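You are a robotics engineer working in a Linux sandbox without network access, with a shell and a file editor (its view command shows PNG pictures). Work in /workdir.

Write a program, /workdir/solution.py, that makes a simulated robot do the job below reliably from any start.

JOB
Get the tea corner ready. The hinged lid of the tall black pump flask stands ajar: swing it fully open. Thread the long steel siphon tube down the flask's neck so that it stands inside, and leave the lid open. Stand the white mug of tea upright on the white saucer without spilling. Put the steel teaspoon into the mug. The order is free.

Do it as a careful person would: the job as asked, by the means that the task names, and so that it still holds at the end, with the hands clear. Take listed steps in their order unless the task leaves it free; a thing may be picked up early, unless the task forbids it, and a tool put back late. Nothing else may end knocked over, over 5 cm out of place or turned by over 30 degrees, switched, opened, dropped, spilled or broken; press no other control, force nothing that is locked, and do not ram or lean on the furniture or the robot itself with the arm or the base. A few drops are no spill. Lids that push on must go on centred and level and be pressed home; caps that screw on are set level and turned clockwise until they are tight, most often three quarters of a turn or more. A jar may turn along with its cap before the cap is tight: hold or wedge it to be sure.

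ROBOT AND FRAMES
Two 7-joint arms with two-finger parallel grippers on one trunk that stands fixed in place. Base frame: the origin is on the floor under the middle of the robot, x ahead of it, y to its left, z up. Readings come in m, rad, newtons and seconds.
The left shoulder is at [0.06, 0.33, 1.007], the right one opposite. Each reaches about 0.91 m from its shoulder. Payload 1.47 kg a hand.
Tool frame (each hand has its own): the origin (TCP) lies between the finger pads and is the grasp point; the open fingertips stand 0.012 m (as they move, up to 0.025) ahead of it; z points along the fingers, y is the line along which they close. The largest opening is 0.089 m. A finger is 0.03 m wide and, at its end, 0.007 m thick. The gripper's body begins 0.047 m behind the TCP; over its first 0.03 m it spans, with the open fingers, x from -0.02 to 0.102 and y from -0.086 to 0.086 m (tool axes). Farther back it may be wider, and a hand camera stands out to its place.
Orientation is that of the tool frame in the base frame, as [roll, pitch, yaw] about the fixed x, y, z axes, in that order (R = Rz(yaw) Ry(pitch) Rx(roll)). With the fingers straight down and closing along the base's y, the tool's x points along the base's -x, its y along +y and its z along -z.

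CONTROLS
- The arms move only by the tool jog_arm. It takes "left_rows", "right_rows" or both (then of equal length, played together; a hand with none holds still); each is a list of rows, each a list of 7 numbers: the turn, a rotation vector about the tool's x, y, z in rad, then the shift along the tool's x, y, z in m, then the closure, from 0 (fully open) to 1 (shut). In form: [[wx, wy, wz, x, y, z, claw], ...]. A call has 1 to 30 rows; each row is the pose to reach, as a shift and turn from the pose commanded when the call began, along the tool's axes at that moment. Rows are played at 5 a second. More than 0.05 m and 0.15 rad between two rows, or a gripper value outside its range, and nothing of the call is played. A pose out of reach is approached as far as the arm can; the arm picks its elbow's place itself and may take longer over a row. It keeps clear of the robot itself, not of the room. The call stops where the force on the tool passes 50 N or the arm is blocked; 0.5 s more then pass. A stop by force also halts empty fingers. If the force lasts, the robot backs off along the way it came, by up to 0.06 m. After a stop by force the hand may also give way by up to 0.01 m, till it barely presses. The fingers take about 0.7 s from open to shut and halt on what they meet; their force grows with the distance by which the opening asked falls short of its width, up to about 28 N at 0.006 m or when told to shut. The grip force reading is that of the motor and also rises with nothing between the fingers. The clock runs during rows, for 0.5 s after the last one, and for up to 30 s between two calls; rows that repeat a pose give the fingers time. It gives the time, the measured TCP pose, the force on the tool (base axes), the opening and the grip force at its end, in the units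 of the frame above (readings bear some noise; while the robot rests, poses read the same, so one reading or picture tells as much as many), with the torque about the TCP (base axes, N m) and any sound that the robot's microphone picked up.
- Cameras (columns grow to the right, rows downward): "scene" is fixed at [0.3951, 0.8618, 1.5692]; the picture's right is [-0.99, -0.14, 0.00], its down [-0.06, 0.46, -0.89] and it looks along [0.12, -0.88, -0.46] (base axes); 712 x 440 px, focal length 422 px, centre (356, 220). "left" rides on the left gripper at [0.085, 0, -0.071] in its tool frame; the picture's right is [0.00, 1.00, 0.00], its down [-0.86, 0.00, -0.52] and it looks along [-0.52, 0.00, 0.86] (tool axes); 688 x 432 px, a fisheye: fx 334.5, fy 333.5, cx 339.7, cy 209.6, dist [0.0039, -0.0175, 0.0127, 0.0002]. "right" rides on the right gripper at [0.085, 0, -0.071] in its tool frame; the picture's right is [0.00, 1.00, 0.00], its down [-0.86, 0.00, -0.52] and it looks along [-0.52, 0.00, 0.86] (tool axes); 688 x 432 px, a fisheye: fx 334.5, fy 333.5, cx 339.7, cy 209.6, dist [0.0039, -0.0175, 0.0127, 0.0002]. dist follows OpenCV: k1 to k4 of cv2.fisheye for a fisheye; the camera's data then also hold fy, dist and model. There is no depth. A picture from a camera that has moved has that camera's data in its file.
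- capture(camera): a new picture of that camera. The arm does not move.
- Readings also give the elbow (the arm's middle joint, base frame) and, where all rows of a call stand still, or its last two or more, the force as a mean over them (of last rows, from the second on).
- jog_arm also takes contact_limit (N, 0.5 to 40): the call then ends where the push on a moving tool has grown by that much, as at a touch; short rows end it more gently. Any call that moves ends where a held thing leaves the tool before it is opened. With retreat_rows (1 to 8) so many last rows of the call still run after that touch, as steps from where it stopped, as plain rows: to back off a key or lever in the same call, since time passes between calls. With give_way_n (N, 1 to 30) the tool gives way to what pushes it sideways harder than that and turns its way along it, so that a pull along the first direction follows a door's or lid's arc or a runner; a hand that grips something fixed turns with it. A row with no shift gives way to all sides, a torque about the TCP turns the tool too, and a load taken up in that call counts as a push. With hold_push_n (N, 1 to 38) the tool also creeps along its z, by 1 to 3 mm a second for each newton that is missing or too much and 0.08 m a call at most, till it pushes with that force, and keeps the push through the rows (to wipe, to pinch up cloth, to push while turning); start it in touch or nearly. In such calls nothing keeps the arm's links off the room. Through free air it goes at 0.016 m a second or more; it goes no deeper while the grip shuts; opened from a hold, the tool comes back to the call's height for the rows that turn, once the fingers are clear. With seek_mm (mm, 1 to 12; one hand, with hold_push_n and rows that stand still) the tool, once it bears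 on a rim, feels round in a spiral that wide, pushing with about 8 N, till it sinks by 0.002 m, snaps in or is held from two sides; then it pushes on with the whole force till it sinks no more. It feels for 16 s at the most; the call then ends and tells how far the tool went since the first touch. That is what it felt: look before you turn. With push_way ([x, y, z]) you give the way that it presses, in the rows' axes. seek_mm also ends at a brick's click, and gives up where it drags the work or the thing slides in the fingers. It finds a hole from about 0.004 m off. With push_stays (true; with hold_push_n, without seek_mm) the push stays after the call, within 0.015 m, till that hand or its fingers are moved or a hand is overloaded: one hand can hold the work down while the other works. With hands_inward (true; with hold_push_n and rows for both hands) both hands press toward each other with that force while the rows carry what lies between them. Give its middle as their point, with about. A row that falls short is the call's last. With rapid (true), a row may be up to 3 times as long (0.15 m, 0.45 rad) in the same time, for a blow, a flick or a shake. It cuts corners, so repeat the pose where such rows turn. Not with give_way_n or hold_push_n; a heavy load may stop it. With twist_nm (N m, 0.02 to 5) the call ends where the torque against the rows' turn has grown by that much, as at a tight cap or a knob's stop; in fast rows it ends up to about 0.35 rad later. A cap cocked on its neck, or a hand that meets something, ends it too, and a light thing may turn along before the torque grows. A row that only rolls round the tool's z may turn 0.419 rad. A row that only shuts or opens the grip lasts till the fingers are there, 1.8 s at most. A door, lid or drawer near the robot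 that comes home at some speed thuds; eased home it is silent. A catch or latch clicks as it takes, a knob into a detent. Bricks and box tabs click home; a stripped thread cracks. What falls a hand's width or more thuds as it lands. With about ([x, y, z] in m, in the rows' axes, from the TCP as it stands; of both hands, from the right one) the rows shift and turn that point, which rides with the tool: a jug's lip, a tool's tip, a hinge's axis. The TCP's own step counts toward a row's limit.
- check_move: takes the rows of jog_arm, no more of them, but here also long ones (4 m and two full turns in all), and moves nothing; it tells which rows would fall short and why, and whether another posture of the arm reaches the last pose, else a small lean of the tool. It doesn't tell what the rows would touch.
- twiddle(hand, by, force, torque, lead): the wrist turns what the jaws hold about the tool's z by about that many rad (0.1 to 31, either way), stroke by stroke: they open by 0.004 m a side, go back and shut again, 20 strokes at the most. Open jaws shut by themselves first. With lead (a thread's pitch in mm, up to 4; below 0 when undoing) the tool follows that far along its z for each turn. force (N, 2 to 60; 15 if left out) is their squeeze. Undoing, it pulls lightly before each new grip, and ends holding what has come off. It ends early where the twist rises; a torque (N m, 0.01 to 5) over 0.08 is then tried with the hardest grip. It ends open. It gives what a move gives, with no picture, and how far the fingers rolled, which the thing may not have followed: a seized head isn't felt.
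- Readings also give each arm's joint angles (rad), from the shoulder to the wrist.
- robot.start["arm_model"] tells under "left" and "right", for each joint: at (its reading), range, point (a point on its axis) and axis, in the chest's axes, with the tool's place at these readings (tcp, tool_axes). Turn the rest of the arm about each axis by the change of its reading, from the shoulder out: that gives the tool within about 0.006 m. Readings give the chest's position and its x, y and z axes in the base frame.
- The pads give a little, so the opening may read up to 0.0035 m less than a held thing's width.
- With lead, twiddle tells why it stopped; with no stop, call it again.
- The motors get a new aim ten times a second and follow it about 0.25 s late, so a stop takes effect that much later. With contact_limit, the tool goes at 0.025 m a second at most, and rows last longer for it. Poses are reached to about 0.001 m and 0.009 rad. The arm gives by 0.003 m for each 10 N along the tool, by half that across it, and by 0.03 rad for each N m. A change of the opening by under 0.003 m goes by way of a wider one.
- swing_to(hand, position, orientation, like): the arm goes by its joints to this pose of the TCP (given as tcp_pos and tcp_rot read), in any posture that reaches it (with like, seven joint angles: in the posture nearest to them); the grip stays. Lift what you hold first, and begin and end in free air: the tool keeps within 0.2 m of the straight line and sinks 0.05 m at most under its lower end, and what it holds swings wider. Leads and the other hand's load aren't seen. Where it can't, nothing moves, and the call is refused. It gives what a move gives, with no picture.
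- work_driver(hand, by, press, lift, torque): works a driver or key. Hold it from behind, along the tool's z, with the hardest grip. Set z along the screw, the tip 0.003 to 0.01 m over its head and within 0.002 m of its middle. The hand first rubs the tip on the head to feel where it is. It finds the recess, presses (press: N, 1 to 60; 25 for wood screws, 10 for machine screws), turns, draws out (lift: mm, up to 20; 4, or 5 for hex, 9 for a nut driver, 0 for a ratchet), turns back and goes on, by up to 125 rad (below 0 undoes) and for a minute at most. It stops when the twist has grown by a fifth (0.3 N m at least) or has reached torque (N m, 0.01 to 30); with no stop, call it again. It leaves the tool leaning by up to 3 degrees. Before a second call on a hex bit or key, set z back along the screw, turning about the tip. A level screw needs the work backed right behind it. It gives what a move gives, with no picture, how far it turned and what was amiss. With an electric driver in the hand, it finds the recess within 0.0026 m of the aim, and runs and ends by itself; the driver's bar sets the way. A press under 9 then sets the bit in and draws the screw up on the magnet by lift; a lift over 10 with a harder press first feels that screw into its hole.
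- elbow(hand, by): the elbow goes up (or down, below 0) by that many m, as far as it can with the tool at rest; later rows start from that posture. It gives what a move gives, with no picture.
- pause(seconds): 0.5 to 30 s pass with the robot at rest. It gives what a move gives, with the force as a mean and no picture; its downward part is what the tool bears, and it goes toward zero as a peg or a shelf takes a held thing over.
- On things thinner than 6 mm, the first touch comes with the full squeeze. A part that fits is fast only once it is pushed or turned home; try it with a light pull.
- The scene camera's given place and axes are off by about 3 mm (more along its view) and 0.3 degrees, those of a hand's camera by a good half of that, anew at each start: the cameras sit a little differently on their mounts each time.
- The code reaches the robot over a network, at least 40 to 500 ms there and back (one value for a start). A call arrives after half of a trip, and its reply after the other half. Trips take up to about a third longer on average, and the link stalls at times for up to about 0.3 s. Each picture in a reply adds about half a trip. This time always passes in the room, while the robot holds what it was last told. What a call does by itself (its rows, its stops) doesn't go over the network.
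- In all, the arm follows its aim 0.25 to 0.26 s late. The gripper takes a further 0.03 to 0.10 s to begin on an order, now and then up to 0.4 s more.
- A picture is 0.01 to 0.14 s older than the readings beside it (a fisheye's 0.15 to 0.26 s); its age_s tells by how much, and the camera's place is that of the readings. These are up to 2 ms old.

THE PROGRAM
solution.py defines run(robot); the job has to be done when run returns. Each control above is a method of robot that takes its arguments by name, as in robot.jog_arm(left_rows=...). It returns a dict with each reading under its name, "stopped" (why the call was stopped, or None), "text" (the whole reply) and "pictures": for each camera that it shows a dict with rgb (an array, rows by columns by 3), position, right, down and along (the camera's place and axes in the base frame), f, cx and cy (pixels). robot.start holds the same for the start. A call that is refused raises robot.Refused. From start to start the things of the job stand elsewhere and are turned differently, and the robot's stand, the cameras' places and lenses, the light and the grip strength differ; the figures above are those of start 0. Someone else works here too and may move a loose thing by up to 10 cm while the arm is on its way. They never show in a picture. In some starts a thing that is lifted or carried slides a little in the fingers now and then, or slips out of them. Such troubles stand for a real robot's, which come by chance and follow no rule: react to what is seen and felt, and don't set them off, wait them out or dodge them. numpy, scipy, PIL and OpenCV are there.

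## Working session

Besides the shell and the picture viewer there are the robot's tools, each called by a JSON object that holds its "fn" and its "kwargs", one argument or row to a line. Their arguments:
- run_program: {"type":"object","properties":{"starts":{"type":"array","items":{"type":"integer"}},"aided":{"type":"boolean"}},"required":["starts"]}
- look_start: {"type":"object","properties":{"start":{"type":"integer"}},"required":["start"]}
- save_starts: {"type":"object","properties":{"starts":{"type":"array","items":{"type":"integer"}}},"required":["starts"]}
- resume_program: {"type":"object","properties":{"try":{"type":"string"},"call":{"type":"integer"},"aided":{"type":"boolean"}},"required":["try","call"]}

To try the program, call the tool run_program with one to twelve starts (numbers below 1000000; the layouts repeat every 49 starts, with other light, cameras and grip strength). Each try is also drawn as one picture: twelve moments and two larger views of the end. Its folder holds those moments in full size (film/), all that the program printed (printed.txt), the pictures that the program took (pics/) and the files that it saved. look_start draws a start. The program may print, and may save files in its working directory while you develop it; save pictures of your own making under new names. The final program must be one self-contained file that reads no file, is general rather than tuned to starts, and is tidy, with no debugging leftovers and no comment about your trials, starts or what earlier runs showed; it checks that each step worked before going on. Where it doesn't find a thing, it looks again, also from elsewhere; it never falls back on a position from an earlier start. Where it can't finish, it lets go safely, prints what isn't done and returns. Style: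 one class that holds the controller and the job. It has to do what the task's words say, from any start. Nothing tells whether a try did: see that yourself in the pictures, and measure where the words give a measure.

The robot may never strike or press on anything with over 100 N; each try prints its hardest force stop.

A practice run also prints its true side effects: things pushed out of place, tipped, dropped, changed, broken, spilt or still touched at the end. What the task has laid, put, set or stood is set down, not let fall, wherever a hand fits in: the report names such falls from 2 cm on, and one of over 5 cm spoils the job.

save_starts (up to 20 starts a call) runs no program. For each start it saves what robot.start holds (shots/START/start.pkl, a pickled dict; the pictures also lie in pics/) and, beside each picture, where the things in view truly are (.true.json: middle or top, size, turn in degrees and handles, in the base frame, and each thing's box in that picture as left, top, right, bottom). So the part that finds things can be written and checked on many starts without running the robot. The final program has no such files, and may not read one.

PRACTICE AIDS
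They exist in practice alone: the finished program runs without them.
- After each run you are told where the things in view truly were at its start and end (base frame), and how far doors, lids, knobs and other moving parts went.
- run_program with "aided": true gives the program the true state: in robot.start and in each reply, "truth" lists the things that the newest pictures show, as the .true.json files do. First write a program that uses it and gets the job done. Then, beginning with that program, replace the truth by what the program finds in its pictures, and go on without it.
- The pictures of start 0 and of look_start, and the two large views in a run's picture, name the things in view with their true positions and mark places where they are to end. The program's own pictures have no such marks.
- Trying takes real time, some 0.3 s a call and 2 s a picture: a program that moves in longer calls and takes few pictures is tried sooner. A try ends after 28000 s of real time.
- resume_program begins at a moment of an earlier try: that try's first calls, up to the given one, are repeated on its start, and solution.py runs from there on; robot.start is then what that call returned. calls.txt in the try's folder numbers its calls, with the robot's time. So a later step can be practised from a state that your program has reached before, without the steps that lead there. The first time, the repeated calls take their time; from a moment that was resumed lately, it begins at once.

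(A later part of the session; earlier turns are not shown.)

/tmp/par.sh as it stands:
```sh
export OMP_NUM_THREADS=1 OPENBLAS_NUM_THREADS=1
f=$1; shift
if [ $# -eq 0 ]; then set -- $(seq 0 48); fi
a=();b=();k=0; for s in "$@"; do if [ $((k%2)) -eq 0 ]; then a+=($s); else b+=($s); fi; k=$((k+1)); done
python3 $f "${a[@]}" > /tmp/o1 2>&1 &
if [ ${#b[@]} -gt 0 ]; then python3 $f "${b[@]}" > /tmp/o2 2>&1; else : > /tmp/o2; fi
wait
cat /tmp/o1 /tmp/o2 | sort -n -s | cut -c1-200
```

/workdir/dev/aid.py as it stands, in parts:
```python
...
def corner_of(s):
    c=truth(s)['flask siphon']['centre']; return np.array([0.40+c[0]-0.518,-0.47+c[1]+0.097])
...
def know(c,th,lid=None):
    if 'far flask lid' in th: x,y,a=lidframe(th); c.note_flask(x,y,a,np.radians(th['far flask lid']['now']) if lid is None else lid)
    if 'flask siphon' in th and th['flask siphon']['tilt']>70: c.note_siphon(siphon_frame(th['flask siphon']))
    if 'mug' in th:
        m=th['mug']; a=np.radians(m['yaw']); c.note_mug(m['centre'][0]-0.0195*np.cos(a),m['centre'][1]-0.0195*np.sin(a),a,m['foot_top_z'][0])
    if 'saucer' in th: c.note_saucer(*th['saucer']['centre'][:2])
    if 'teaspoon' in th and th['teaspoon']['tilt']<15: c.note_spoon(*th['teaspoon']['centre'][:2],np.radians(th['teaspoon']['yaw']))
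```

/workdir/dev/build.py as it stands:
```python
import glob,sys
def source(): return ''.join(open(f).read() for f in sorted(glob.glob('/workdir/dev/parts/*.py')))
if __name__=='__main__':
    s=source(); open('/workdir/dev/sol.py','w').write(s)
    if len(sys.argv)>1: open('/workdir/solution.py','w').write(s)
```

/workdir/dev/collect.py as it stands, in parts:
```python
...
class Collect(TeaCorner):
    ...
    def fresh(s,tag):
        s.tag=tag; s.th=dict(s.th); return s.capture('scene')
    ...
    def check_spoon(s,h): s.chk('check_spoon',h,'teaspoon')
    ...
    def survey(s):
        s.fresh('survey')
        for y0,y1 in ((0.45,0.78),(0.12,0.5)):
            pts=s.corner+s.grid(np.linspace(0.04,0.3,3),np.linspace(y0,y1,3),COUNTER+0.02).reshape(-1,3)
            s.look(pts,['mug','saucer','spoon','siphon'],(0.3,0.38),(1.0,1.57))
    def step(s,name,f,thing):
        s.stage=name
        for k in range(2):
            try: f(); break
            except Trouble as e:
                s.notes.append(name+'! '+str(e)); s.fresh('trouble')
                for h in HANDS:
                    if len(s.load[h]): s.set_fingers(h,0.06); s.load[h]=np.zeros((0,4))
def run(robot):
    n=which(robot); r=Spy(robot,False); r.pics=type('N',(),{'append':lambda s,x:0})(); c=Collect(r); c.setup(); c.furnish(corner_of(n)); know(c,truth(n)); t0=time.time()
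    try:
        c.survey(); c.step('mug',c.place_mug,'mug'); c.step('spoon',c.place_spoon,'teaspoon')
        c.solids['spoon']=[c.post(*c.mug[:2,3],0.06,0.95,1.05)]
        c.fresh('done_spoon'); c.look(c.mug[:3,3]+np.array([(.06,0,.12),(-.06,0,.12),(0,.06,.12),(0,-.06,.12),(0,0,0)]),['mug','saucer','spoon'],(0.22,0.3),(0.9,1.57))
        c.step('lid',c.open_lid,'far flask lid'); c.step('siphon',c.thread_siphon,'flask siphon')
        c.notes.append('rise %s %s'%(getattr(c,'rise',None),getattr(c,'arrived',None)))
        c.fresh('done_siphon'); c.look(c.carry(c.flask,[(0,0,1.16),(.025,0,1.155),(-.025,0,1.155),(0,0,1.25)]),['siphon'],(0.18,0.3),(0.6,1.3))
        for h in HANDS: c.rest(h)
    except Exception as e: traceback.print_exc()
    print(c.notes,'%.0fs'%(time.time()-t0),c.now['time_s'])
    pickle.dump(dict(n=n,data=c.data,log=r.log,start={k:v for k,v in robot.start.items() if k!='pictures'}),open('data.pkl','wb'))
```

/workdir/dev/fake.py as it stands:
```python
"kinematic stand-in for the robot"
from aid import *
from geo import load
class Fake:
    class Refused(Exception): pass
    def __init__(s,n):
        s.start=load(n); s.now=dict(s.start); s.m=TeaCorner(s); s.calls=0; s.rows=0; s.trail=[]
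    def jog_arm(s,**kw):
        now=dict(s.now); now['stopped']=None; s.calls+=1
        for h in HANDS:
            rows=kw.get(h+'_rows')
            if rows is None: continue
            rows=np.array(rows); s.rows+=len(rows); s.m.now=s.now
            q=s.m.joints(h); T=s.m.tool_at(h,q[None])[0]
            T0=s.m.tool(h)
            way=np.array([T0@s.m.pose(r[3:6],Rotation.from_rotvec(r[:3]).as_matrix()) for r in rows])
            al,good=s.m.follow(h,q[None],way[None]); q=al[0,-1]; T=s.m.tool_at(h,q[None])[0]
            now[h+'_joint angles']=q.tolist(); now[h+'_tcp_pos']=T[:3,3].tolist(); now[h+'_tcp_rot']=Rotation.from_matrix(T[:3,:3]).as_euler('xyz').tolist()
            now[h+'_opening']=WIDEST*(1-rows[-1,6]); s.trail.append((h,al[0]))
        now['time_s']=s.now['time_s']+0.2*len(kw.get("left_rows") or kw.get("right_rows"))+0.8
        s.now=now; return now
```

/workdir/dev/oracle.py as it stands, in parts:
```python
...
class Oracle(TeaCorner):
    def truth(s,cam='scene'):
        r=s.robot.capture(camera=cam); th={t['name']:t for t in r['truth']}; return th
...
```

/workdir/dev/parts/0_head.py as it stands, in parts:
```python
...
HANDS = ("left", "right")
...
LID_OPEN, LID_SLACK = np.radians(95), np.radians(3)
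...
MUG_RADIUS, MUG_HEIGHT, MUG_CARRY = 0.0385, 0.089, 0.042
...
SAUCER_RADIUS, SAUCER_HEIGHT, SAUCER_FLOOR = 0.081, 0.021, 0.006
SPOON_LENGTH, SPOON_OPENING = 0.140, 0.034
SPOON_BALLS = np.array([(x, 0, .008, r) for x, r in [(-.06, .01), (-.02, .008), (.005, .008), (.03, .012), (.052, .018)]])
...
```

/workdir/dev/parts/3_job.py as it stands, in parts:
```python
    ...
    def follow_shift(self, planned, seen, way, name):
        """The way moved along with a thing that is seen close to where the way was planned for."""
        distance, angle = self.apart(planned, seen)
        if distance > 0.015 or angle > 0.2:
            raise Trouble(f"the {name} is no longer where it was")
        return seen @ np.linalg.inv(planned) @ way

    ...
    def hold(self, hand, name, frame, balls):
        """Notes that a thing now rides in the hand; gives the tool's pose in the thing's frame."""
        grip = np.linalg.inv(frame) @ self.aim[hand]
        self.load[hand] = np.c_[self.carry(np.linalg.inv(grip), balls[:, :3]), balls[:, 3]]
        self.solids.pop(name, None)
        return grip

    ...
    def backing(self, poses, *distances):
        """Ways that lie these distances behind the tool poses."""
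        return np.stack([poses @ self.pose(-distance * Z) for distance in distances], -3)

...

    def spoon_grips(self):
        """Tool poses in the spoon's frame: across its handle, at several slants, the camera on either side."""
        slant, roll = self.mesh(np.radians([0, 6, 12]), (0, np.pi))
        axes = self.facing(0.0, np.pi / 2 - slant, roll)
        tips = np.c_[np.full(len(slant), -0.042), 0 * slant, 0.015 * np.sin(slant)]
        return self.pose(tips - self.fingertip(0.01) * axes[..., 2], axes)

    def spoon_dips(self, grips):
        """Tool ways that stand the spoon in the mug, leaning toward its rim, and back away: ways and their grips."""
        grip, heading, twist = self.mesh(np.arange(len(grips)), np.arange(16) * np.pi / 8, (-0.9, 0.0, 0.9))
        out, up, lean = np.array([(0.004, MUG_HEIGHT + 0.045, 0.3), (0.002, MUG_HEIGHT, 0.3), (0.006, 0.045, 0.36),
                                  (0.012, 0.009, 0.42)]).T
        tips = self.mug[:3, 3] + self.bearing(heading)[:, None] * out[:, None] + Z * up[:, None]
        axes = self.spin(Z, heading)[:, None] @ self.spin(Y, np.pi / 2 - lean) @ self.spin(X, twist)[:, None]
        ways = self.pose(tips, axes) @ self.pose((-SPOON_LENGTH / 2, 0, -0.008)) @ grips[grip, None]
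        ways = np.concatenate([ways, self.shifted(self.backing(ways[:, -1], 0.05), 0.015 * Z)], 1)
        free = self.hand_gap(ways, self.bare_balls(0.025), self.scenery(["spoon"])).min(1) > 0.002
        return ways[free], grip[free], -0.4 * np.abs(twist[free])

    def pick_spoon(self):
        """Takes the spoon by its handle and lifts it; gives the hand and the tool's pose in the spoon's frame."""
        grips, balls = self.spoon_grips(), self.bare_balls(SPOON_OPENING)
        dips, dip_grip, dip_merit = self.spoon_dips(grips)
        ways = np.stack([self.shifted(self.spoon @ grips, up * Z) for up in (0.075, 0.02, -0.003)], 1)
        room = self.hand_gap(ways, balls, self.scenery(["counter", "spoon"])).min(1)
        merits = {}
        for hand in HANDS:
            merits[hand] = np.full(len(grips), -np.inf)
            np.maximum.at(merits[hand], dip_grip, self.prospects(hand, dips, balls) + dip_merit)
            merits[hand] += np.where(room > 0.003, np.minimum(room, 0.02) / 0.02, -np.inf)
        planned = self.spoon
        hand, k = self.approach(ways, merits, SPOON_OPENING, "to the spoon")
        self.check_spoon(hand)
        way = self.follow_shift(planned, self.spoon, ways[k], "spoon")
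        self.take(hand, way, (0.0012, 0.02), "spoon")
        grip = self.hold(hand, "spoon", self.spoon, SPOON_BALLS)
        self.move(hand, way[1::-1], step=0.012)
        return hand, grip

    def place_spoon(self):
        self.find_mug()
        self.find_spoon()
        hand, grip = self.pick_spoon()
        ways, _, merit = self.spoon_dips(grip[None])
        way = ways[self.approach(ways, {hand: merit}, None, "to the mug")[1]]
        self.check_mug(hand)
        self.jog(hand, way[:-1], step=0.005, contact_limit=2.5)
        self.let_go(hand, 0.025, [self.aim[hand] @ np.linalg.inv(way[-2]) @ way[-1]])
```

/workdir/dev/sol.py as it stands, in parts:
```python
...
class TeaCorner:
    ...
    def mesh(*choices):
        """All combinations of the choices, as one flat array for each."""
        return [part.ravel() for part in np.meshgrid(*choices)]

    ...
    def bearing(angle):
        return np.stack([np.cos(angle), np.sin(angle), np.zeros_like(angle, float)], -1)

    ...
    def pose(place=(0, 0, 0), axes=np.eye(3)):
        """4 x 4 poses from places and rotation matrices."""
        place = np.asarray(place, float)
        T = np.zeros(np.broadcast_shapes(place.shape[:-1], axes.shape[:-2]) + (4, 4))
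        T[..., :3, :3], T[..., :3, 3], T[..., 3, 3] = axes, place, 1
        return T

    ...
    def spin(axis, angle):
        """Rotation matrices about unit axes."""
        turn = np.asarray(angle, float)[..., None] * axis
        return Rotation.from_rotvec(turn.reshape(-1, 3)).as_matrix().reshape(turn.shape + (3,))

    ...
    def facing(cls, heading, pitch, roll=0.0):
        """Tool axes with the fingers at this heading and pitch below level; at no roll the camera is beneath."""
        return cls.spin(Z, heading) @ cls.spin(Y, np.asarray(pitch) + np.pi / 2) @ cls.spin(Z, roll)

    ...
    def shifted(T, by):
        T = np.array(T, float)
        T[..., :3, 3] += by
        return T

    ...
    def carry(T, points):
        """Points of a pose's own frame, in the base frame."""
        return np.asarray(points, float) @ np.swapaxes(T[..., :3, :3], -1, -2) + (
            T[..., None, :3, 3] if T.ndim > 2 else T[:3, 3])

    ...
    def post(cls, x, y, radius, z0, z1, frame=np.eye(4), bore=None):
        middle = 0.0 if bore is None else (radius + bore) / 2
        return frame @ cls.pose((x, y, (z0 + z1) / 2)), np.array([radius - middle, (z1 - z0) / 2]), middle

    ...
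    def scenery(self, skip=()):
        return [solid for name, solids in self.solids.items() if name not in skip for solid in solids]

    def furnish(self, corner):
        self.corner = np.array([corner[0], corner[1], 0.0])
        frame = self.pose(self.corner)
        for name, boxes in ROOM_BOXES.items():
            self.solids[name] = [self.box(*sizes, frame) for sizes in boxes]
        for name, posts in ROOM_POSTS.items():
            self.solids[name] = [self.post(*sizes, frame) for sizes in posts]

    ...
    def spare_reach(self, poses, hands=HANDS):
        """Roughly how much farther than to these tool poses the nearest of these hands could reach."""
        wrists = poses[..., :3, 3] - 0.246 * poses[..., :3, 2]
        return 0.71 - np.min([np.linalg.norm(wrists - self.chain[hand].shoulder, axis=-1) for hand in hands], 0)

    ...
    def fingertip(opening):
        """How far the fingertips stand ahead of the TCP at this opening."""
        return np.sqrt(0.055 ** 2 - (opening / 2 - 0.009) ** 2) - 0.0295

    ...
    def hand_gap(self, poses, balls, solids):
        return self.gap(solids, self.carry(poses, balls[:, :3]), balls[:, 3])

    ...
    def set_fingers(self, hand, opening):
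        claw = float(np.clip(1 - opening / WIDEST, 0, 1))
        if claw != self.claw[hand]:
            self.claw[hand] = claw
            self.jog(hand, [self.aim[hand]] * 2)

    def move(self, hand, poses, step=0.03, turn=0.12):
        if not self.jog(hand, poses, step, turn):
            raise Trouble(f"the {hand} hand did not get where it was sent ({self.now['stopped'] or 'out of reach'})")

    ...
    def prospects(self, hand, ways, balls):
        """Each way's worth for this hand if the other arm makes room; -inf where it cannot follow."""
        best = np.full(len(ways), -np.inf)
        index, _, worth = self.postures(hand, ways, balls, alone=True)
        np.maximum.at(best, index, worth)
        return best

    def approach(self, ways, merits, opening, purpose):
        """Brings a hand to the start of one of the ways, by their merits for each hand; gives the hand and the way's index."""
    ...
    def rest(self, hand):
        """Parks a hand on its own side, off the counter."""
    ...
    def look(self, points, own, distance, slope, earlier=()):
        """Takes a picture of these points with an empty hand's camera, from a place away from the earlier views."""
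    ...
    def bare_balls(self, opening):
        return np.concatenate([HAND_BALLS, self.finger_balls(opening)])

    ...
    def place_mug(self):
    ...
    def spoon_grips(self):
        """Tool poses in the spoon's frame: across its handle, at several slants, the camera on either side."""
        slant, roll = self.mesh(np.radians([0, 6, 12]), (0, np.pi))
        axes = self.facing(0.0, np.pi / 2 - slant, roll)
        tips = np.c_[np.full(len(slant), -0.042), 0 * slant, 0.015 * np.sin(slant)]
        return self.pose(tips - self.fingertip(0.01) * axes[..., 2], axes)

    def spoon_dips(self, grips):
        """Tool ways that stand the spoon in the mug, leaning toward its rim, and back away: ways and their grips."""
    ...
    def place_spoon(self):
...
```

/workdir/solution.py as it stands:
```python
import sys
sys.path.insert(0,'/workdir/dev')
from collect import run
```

View /workdir/runs/013_start70/film.png

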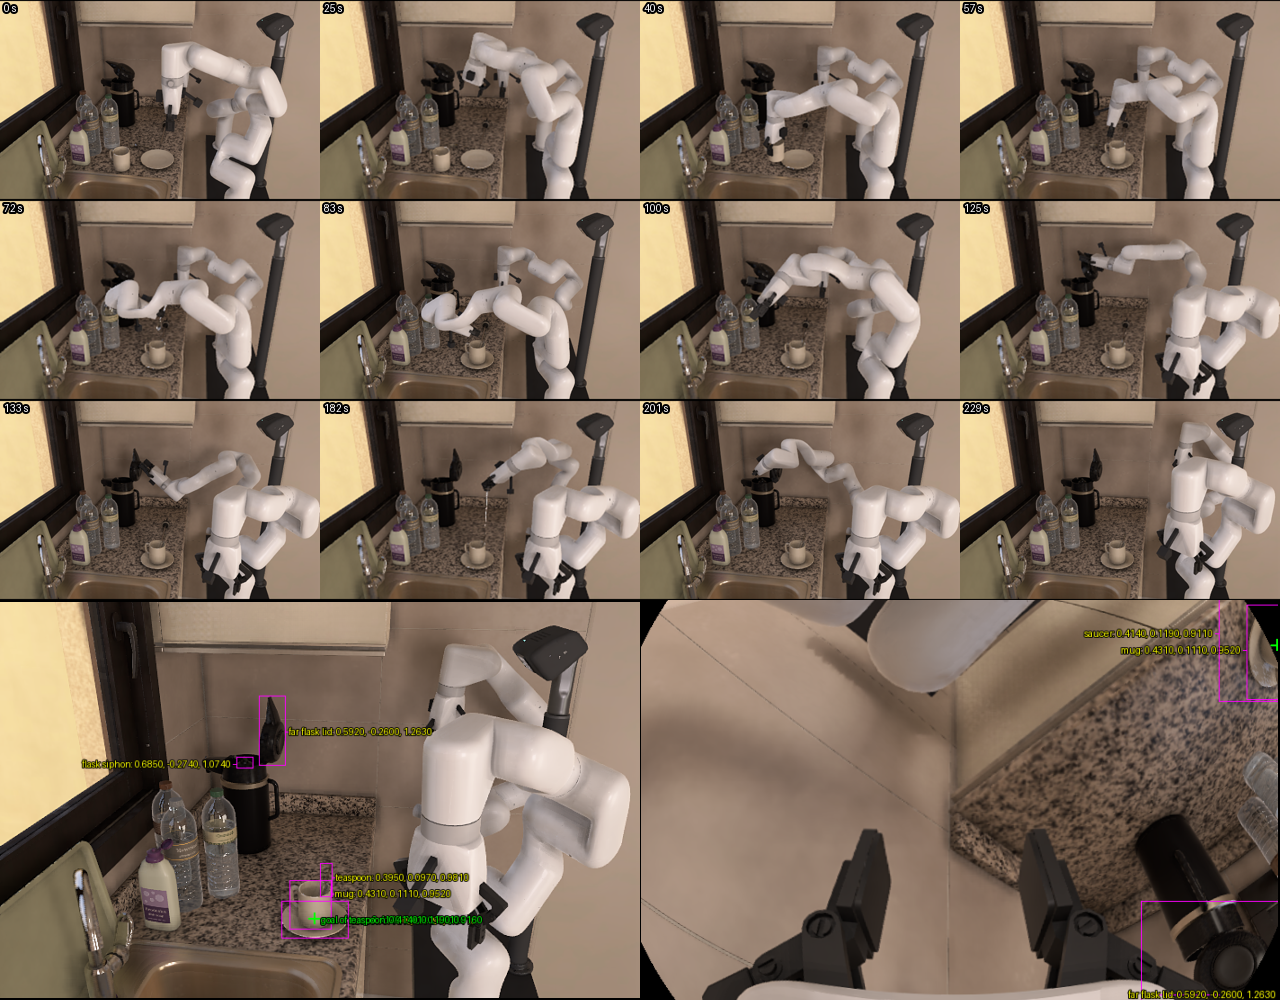

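```bash
cd /workdir && cat > /tmp/t14.py <<'E'
import sys; sys.path.insert(0,'/workdir/dev')
from fake import *
class O(TeaCorner):
    def check_mug(s,h): pass
    check_saucer=check_spoon=check_mug
    def find_mug(s): pass
    find_saucer=find_spoon=find_mug
    def take(s,h,way,w,n): s.move(h,way); s.set_fingers(h,w[0]+0.008); s.notes.append(n+':'+h[0])
for s in [int(a) for a in sys.argv[1:]] or range(49):
    f=Fake(s); c=O(f); c.notes=[]; c.furnish(corner_of(s)); th=truth(s); know(c,th); t0=time.time(); line='%2d '%s
    try:
        c.place_mug(); c.place_spoon()
    except Trouble as e:
        line+=str(e)
        if 'spoon' in str(e):
            grips, balls = c.spoon_grips(), c.bare_balls(SPOON_OPENING); dips,g,m=c.spoon_dips(grips)
            ways = np.stack([c.shifted(c.spoon @ grips, up * Z) for up in (0.075, 0.025, 0.0)], 1)
            line+=' %s %d'%({n:int(c.hand_gap(ways,balls,v).min(1).max()*1000) for n,v in c.solids.items() if n not in('counter','spoon') and c.hand_gap(ways,balls,v).min()<0.003},len(dips))
            line+=str([(int(np.isfinite(c.prospects(h,dips,balls)).sum()),int(np.isfinite(c.prospects(h,ways,balls)).sum())) for h in HANDS])
    print(line,c.notes,f.rows,'%.0fs'%(time.time()-t0),flush=True)
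E
time bash /tmp/par.sh /tmp/t14.py | awk '{printf "%s%s", $0, (NR%2? " | ":"\n")}'
```

```text
 0  ['mug:l', 'spoon:l'] 173 5s |  1  ['mug:l', 'spoon:l'] 177 5s
 2  ['mug:l', 'spoon:l'] 157 5s |  3 no safe way found to the spoon {'mug': -2} 268[(181, 6), (91, 6)] ['mug:l'] 71 5s
 4  ['mug:l', 'spoon:l'] 186 5s |  5  ['mug:l', 'spoon:l'] 172 5s
 6  ['mug:l', 'spoon:l'] 184 5s |  7 no safe way found to the spoon {'flask': -23, 'lid': 32} 233[(178, 0), (90, 2)] ['mug:l'] 76 5s
 8  ['mug:l', 'spoon:l'] 199 3s |  9  ['mug:r', 'spoon:r'] 191 5s
10  ['mug:l', 'spoon:l'] 177 5s | 11  ['mug:l', 'spoon:l'] 171 5s
12 no safe way found to the spoon {} 234[(211, 0), (92, 0)] ['mug:l'] 98 5s | 13 no safe way found to the spoon {'siphon': -1} 260[(210, 6), (114, 6)] ['mug:l'] 93 5s
14  ['mug:l', 'spoon:l'] 173 4s | 15  ['mug:l', 'spoon:l'] 168 5s
16  ['mug:l', 'spoon:l'] 176 4s | 17  ['mug:l', 'spoon:l'] 173 5s
18  ['mug:l', 'spoon:l'] 151 5s | 19  ['mug:l', 'spoon:l'] 170 4s
20  ['mug:l', 'spoon:l'] 179 5s | 21  ['mug:l', 'spoon:l'] 171 5s
22  ['mug:l', 'spoon:l'] 242 4s | 23  ['mug:l', 'spoon:l'] 167 7s
24 no safe way found to the spoon {'mug': -1} 266[(224, 6), (92, 6)] ['mug:l'] 90 7s | 25 no safe way found to the spoon {'mug': -4} 200[(174, 6), (73, 6)] ['mug:l'] 77 8s
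26  ['mug:l', 'spoon:l'] 161 7s | 27  ['mug:l', 'spoon:l'] 166 8s
28  ['mug:l', 'spoon:l'] 158 9s | 29  ['mug:l', 'spoon:l'] 218 7s
30  ['mug:l', 'spoon:l'] 160 7s | 31  ['mug:l', 'spoon:l'] 154 6s
32  ['mug:l', 'spoon:l'] 177 7s | 33  ['mug:l', 'spoon:l'] 164 7s
34  ['mug:l', 'spoon:l'] 208 6s | 35  ['mug:l', 'spoon:l'] 200 7s
36  ['mug:l', 'spoon:l'] 167 9s | 37  ['mug:l', 'spoon:l'] 158 9s
38 no safe way found to the spoon {'bottles': -5} 254[(210, 6), (108, 0)] ['mug:l'] 88 6s | 39  ['mug:l', 'spoon:l'] 165 6s
40  ['mug:l', 'spoon:l'] 150 6s | 41  ['mug:l', 'spoon:l'] 192 6s
42  ['mug:l', 'spoon:l'] 204 5s | 43  ['mug:l', 'spoon:l'] 159 5s
44  ['mug:l', 'spoon:l'] 159 5s | 45  ['mug:l', 'spoon:l'] 170 5s
46 no safe way found to the spoon {'bottles': 2} 217[(185, 6), (96, 4)] ['mug:l'] 72 5s | 47  ['mug:l', 'spoon:l'] 170 5s
48  ['mug:l', 'spoon:l'] 148 5s | 
real	2m24.137s
user	3m37.335s
sys	0m24.400s
```

```bash
cd /workdir && python3 - <<'E'
p='dev/parts/3_job.py'; s=open(p).read()
a=s.index('    def spoon_grips('); b=s.index('    def place_spoon(')
s=s[:a]+'''    def spoon_grips(self):
        """Tool poses in the spoon's frame, across its handle with the fingertips on the counter, and their merits."""
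        along, slant, roll = self.mesh((-0.046, -0.034), (-0.4, -0.2, 0, 0.2, 0.4, 0.6), (0, np.pi))
        axes = self.facing(0.0, np.pi / 2 - slant, roll)
        tips = np.c_[along + 0.008 * np.sign(slant), 0 * slant, 0.015 * np.abs(np.sin(slant))]
        return self.pose(tips - self.fingertip(0.01) * axes[..., 2], axes), -3 * np.abs(slant)

    def spoon_dips(self, grips):
        """Tool ways that stand the spoon in the mug, leaning toward its rim, and back away: ways, grips and merits."""
        rand, count = self.rng.uniform, 1000
        grip, heading, twist = self.rng.integers(len(grips), size=count), rand(-np.pi, np.pi, count), rand(-1, 1, count)
        short = self.rng.choice((0.0, 0.006, 0.012), count)
        out, up, lean = np.array([(0.004, MUG_HEIGHT + 0.045, 0.3), (0.002, MUG_HEIGHT, 0.3), (0.006, 0.045, 0.36),
                                  (0.012, 0.009, 0.42)]).T
        tips = self.mug[:3, 3] + self.bearing(heading)[:, None] * out[:, None] + Z * (up + short[:, None])[..., None]
        axes = self.spin(Z, heading)[:, None] @ self.spin(Y, np.pi / 2 - lean) @ self.spin(X, twist)[:, None]
        ways = self.pose(tips, axes) @ self.pose((-SPOON_LENGTH / 2, 0, -0.008)) @ grips[grip, None]
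        ways = np.concatenate([ways, self.shifted(self.backing(ways[:, -1], 0.05), 0.015 * Z)], 1)
        free = self.hand_gap(ways, self.bare_balls(0.025), self.scenery(["spoon"])).min(1) > 0.002
        free = np.flatnonzero(free & (self.spare_reach(ways).min(1) > 0))[:250]
        return ways[free], grip[free], (-0.4 * np.abs(twist) - 80 * short)[free]

    def pick_spoon(self):
        """Takes the spoon by its handle and lifts it; gives the hand and the tool's pose in the spoon's frame."""
        planned, balls, (grips, grip_merit) = self.spoon, self.bare_balls(SPOON_OPENING), self.spoon_grips()
        grip, skew = self.mesh(np.arange(len(grips)), (0.0, 0.25, -0.25, 0.5, -0.5))
        pivots = self.pose(grips[grip, :1, 3] * X + 0.02 * grips[grip, :1, 2] * X)
        frames = planned @ pivots @ self.pose(axes=self.spin(Z, skew)) @ np.linalg.inv(pivots)
        ways = np.stack([self.shifted(self.backing(frames @ grips[grip], back)[:, 0], up * Z)
                         for back, up in ((0.055, 0.02), (0, 0.02), (0, -0.003))], 1)
        others = self.scenery(["counter", "spoon"])
        room = self.hand_gap(ways, balls, others).min(1)
        free = (room > 0.003) & ((self.hand_gap(frames, SPOON_BALLS, others) > 0) | (skew == 0))
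        merit = np.where(free, np.minimum(room, 0.015) / 0.015 + grip_merit[grip] - 2 * np.abs(skew), -np.inf)
        dips, used, value = self.spoon_dips(grips)
        worth = {hand: np.full(len(grips), -np.inf) for hand in HANDS}
        for hand in HANDS:
            np.maximum.at(worth[hand], used, value + self.prospects(hand, dips, balls))
        hand, k = self.approach(ways, {hand: worth[hand][grip] + merit for hand in HANDS}, SPOON_OPENING, "to the spoon")
        self.check_spoon(hand)
        way = self.follow_shift(planned, self.spoon, ways[k], "spoon")
        self.take(hand, way, (0.0012, 0.02), "spoon")
        self.hold(hand, "spoon", self.aim[hand] @ np.linalg.inv(grips[grip[k]]), SPOON_BALLS)
        self.move(hand, way[1::-1], step=0.012)
        return hand, grips[grip[k]]

'''+s[b:]
s=s.replace("pivots = self.pose(grips[grip, :1, 3] * X + 0.02 * grips[grip, :1, 2] * X)","pivots = grips[grip] @ self.pose(self.fingertip(0.01) * Z)\n        pivots[:, :3, :3] = np.eye(3)")
open(p,'w').write(s)
p='dev/parts/0_head.py'; s=open(p).read()
s=s.replace("0.140, 0.034","0.140, 0.036")
open(p,'w').write(s)
s=open('/tmp/t14.py').read()
s=s[:s.index("        if 'spoon' in")]+"    print(line,c.notes,f.rows,'%.0fs'%(time.time()-t0),flush=True)\n"
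s=s.replace("s.notes.append(n+':'+h[0])","s.notes.append(n+':'+h[0]+('' if n=='mug' else str(np.round((np.linalg.inv(s.spoon)@way[-1])[[0,0,0],[3,2,1]],2))))").replace("know(c,th);","know(c,th,LID_OPEN); del c.solids['siphon'];")
open('/tmp/t14.py','w').write(s)
E
python3 dev/build.py; time bash /tmp/par.sh /tmp/t14.py 3 7 12 13 24 25 38 46 0 9
```

```text
 0  ['mug:l', 'spoon:l[-0.05  0.    0.  ]'] 174 5s
 3  ['mug:l', 'spoon:l[-0.05  0.    0.48]'] 170 5s
 7  ['mug:l', 'spoon:l[-0.04 -0.17  0.48]'] 198 5s
 9  ['mug:r', 'spoon:r[-0.05  0.    0.  ]'] 192 5s
12  ['mug:l', 'spoon:l[-0.04 -0.2   0.  ]'] 186 5s
13  ['mug:l', 'spoon:l[-0.05  0.    0.  ]'] 181 5s
24  ['mug:l', 'spoon:l[-0.05  0.    0.48]'] 181 6s
25  ['mug:l', 'spoon:l[-0.05  0.39  0.  ]'] 175 6s
38  ['mug:l', 'spoon:l[-0.04  0.17  0.48]'] 165 6s
46  ['mug:l', 'spoon:l[-0.04 -0.2   0.  ]'] 204 6s
real	0m28.006s
user	0m46.252s
sys	0m6.708s
```

```bash
cd /workdir && python3 - <<'E'
p='dev/collect.py'; s=open(p).read()
a=s.index("        c.survey();"); b=s.index("        for h in HANDS: c.rest(h)")
s=s[:a]+'''        c.survey()
        c.step('lid',c.open_lid,'far flask lid')
        if c.lid<1.6: c.step('lid',c.open_lid,'far flask lid')
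        c.step('siphon',c.thread_siphon,'flask siphon')
        c.notes.append('rise %s %s'%(getattr(c,'rise',None),getattr(c,'arrived',[0])[0]))
        c.fresh('done_siphon'); c.look(c.carry(c.flask,[(0,0,1.16),(.025,0,1.155),(-.025,0,1.155),(0,0,1.25)]),['siphon'],(0.18,0.3),(0.6,1.3))
        c.step('mug',c.place_mug,'mug'); c.step('spoon',c.place_spoon,'teaspoon')
        c.solids['spoon']=[c.post(*c.mug[:2,3],0.06,0.95,1.05)]
        c.fresh('done_spoon'); c.look(c.mug[:3,3]+np.array([(.06,0,.12),(-.06,0,.12),(0,.06,.12),(0,-.06,.12),(0,0,0)]),['mug','saucer','spoon'],(0.22,0.3),(0.9,1.57))
'''+s[b:].replace("        for h in HANDS: c.rest(h)\n","")
open(p,'w').write(s)
E
```

```text
(no output)
```

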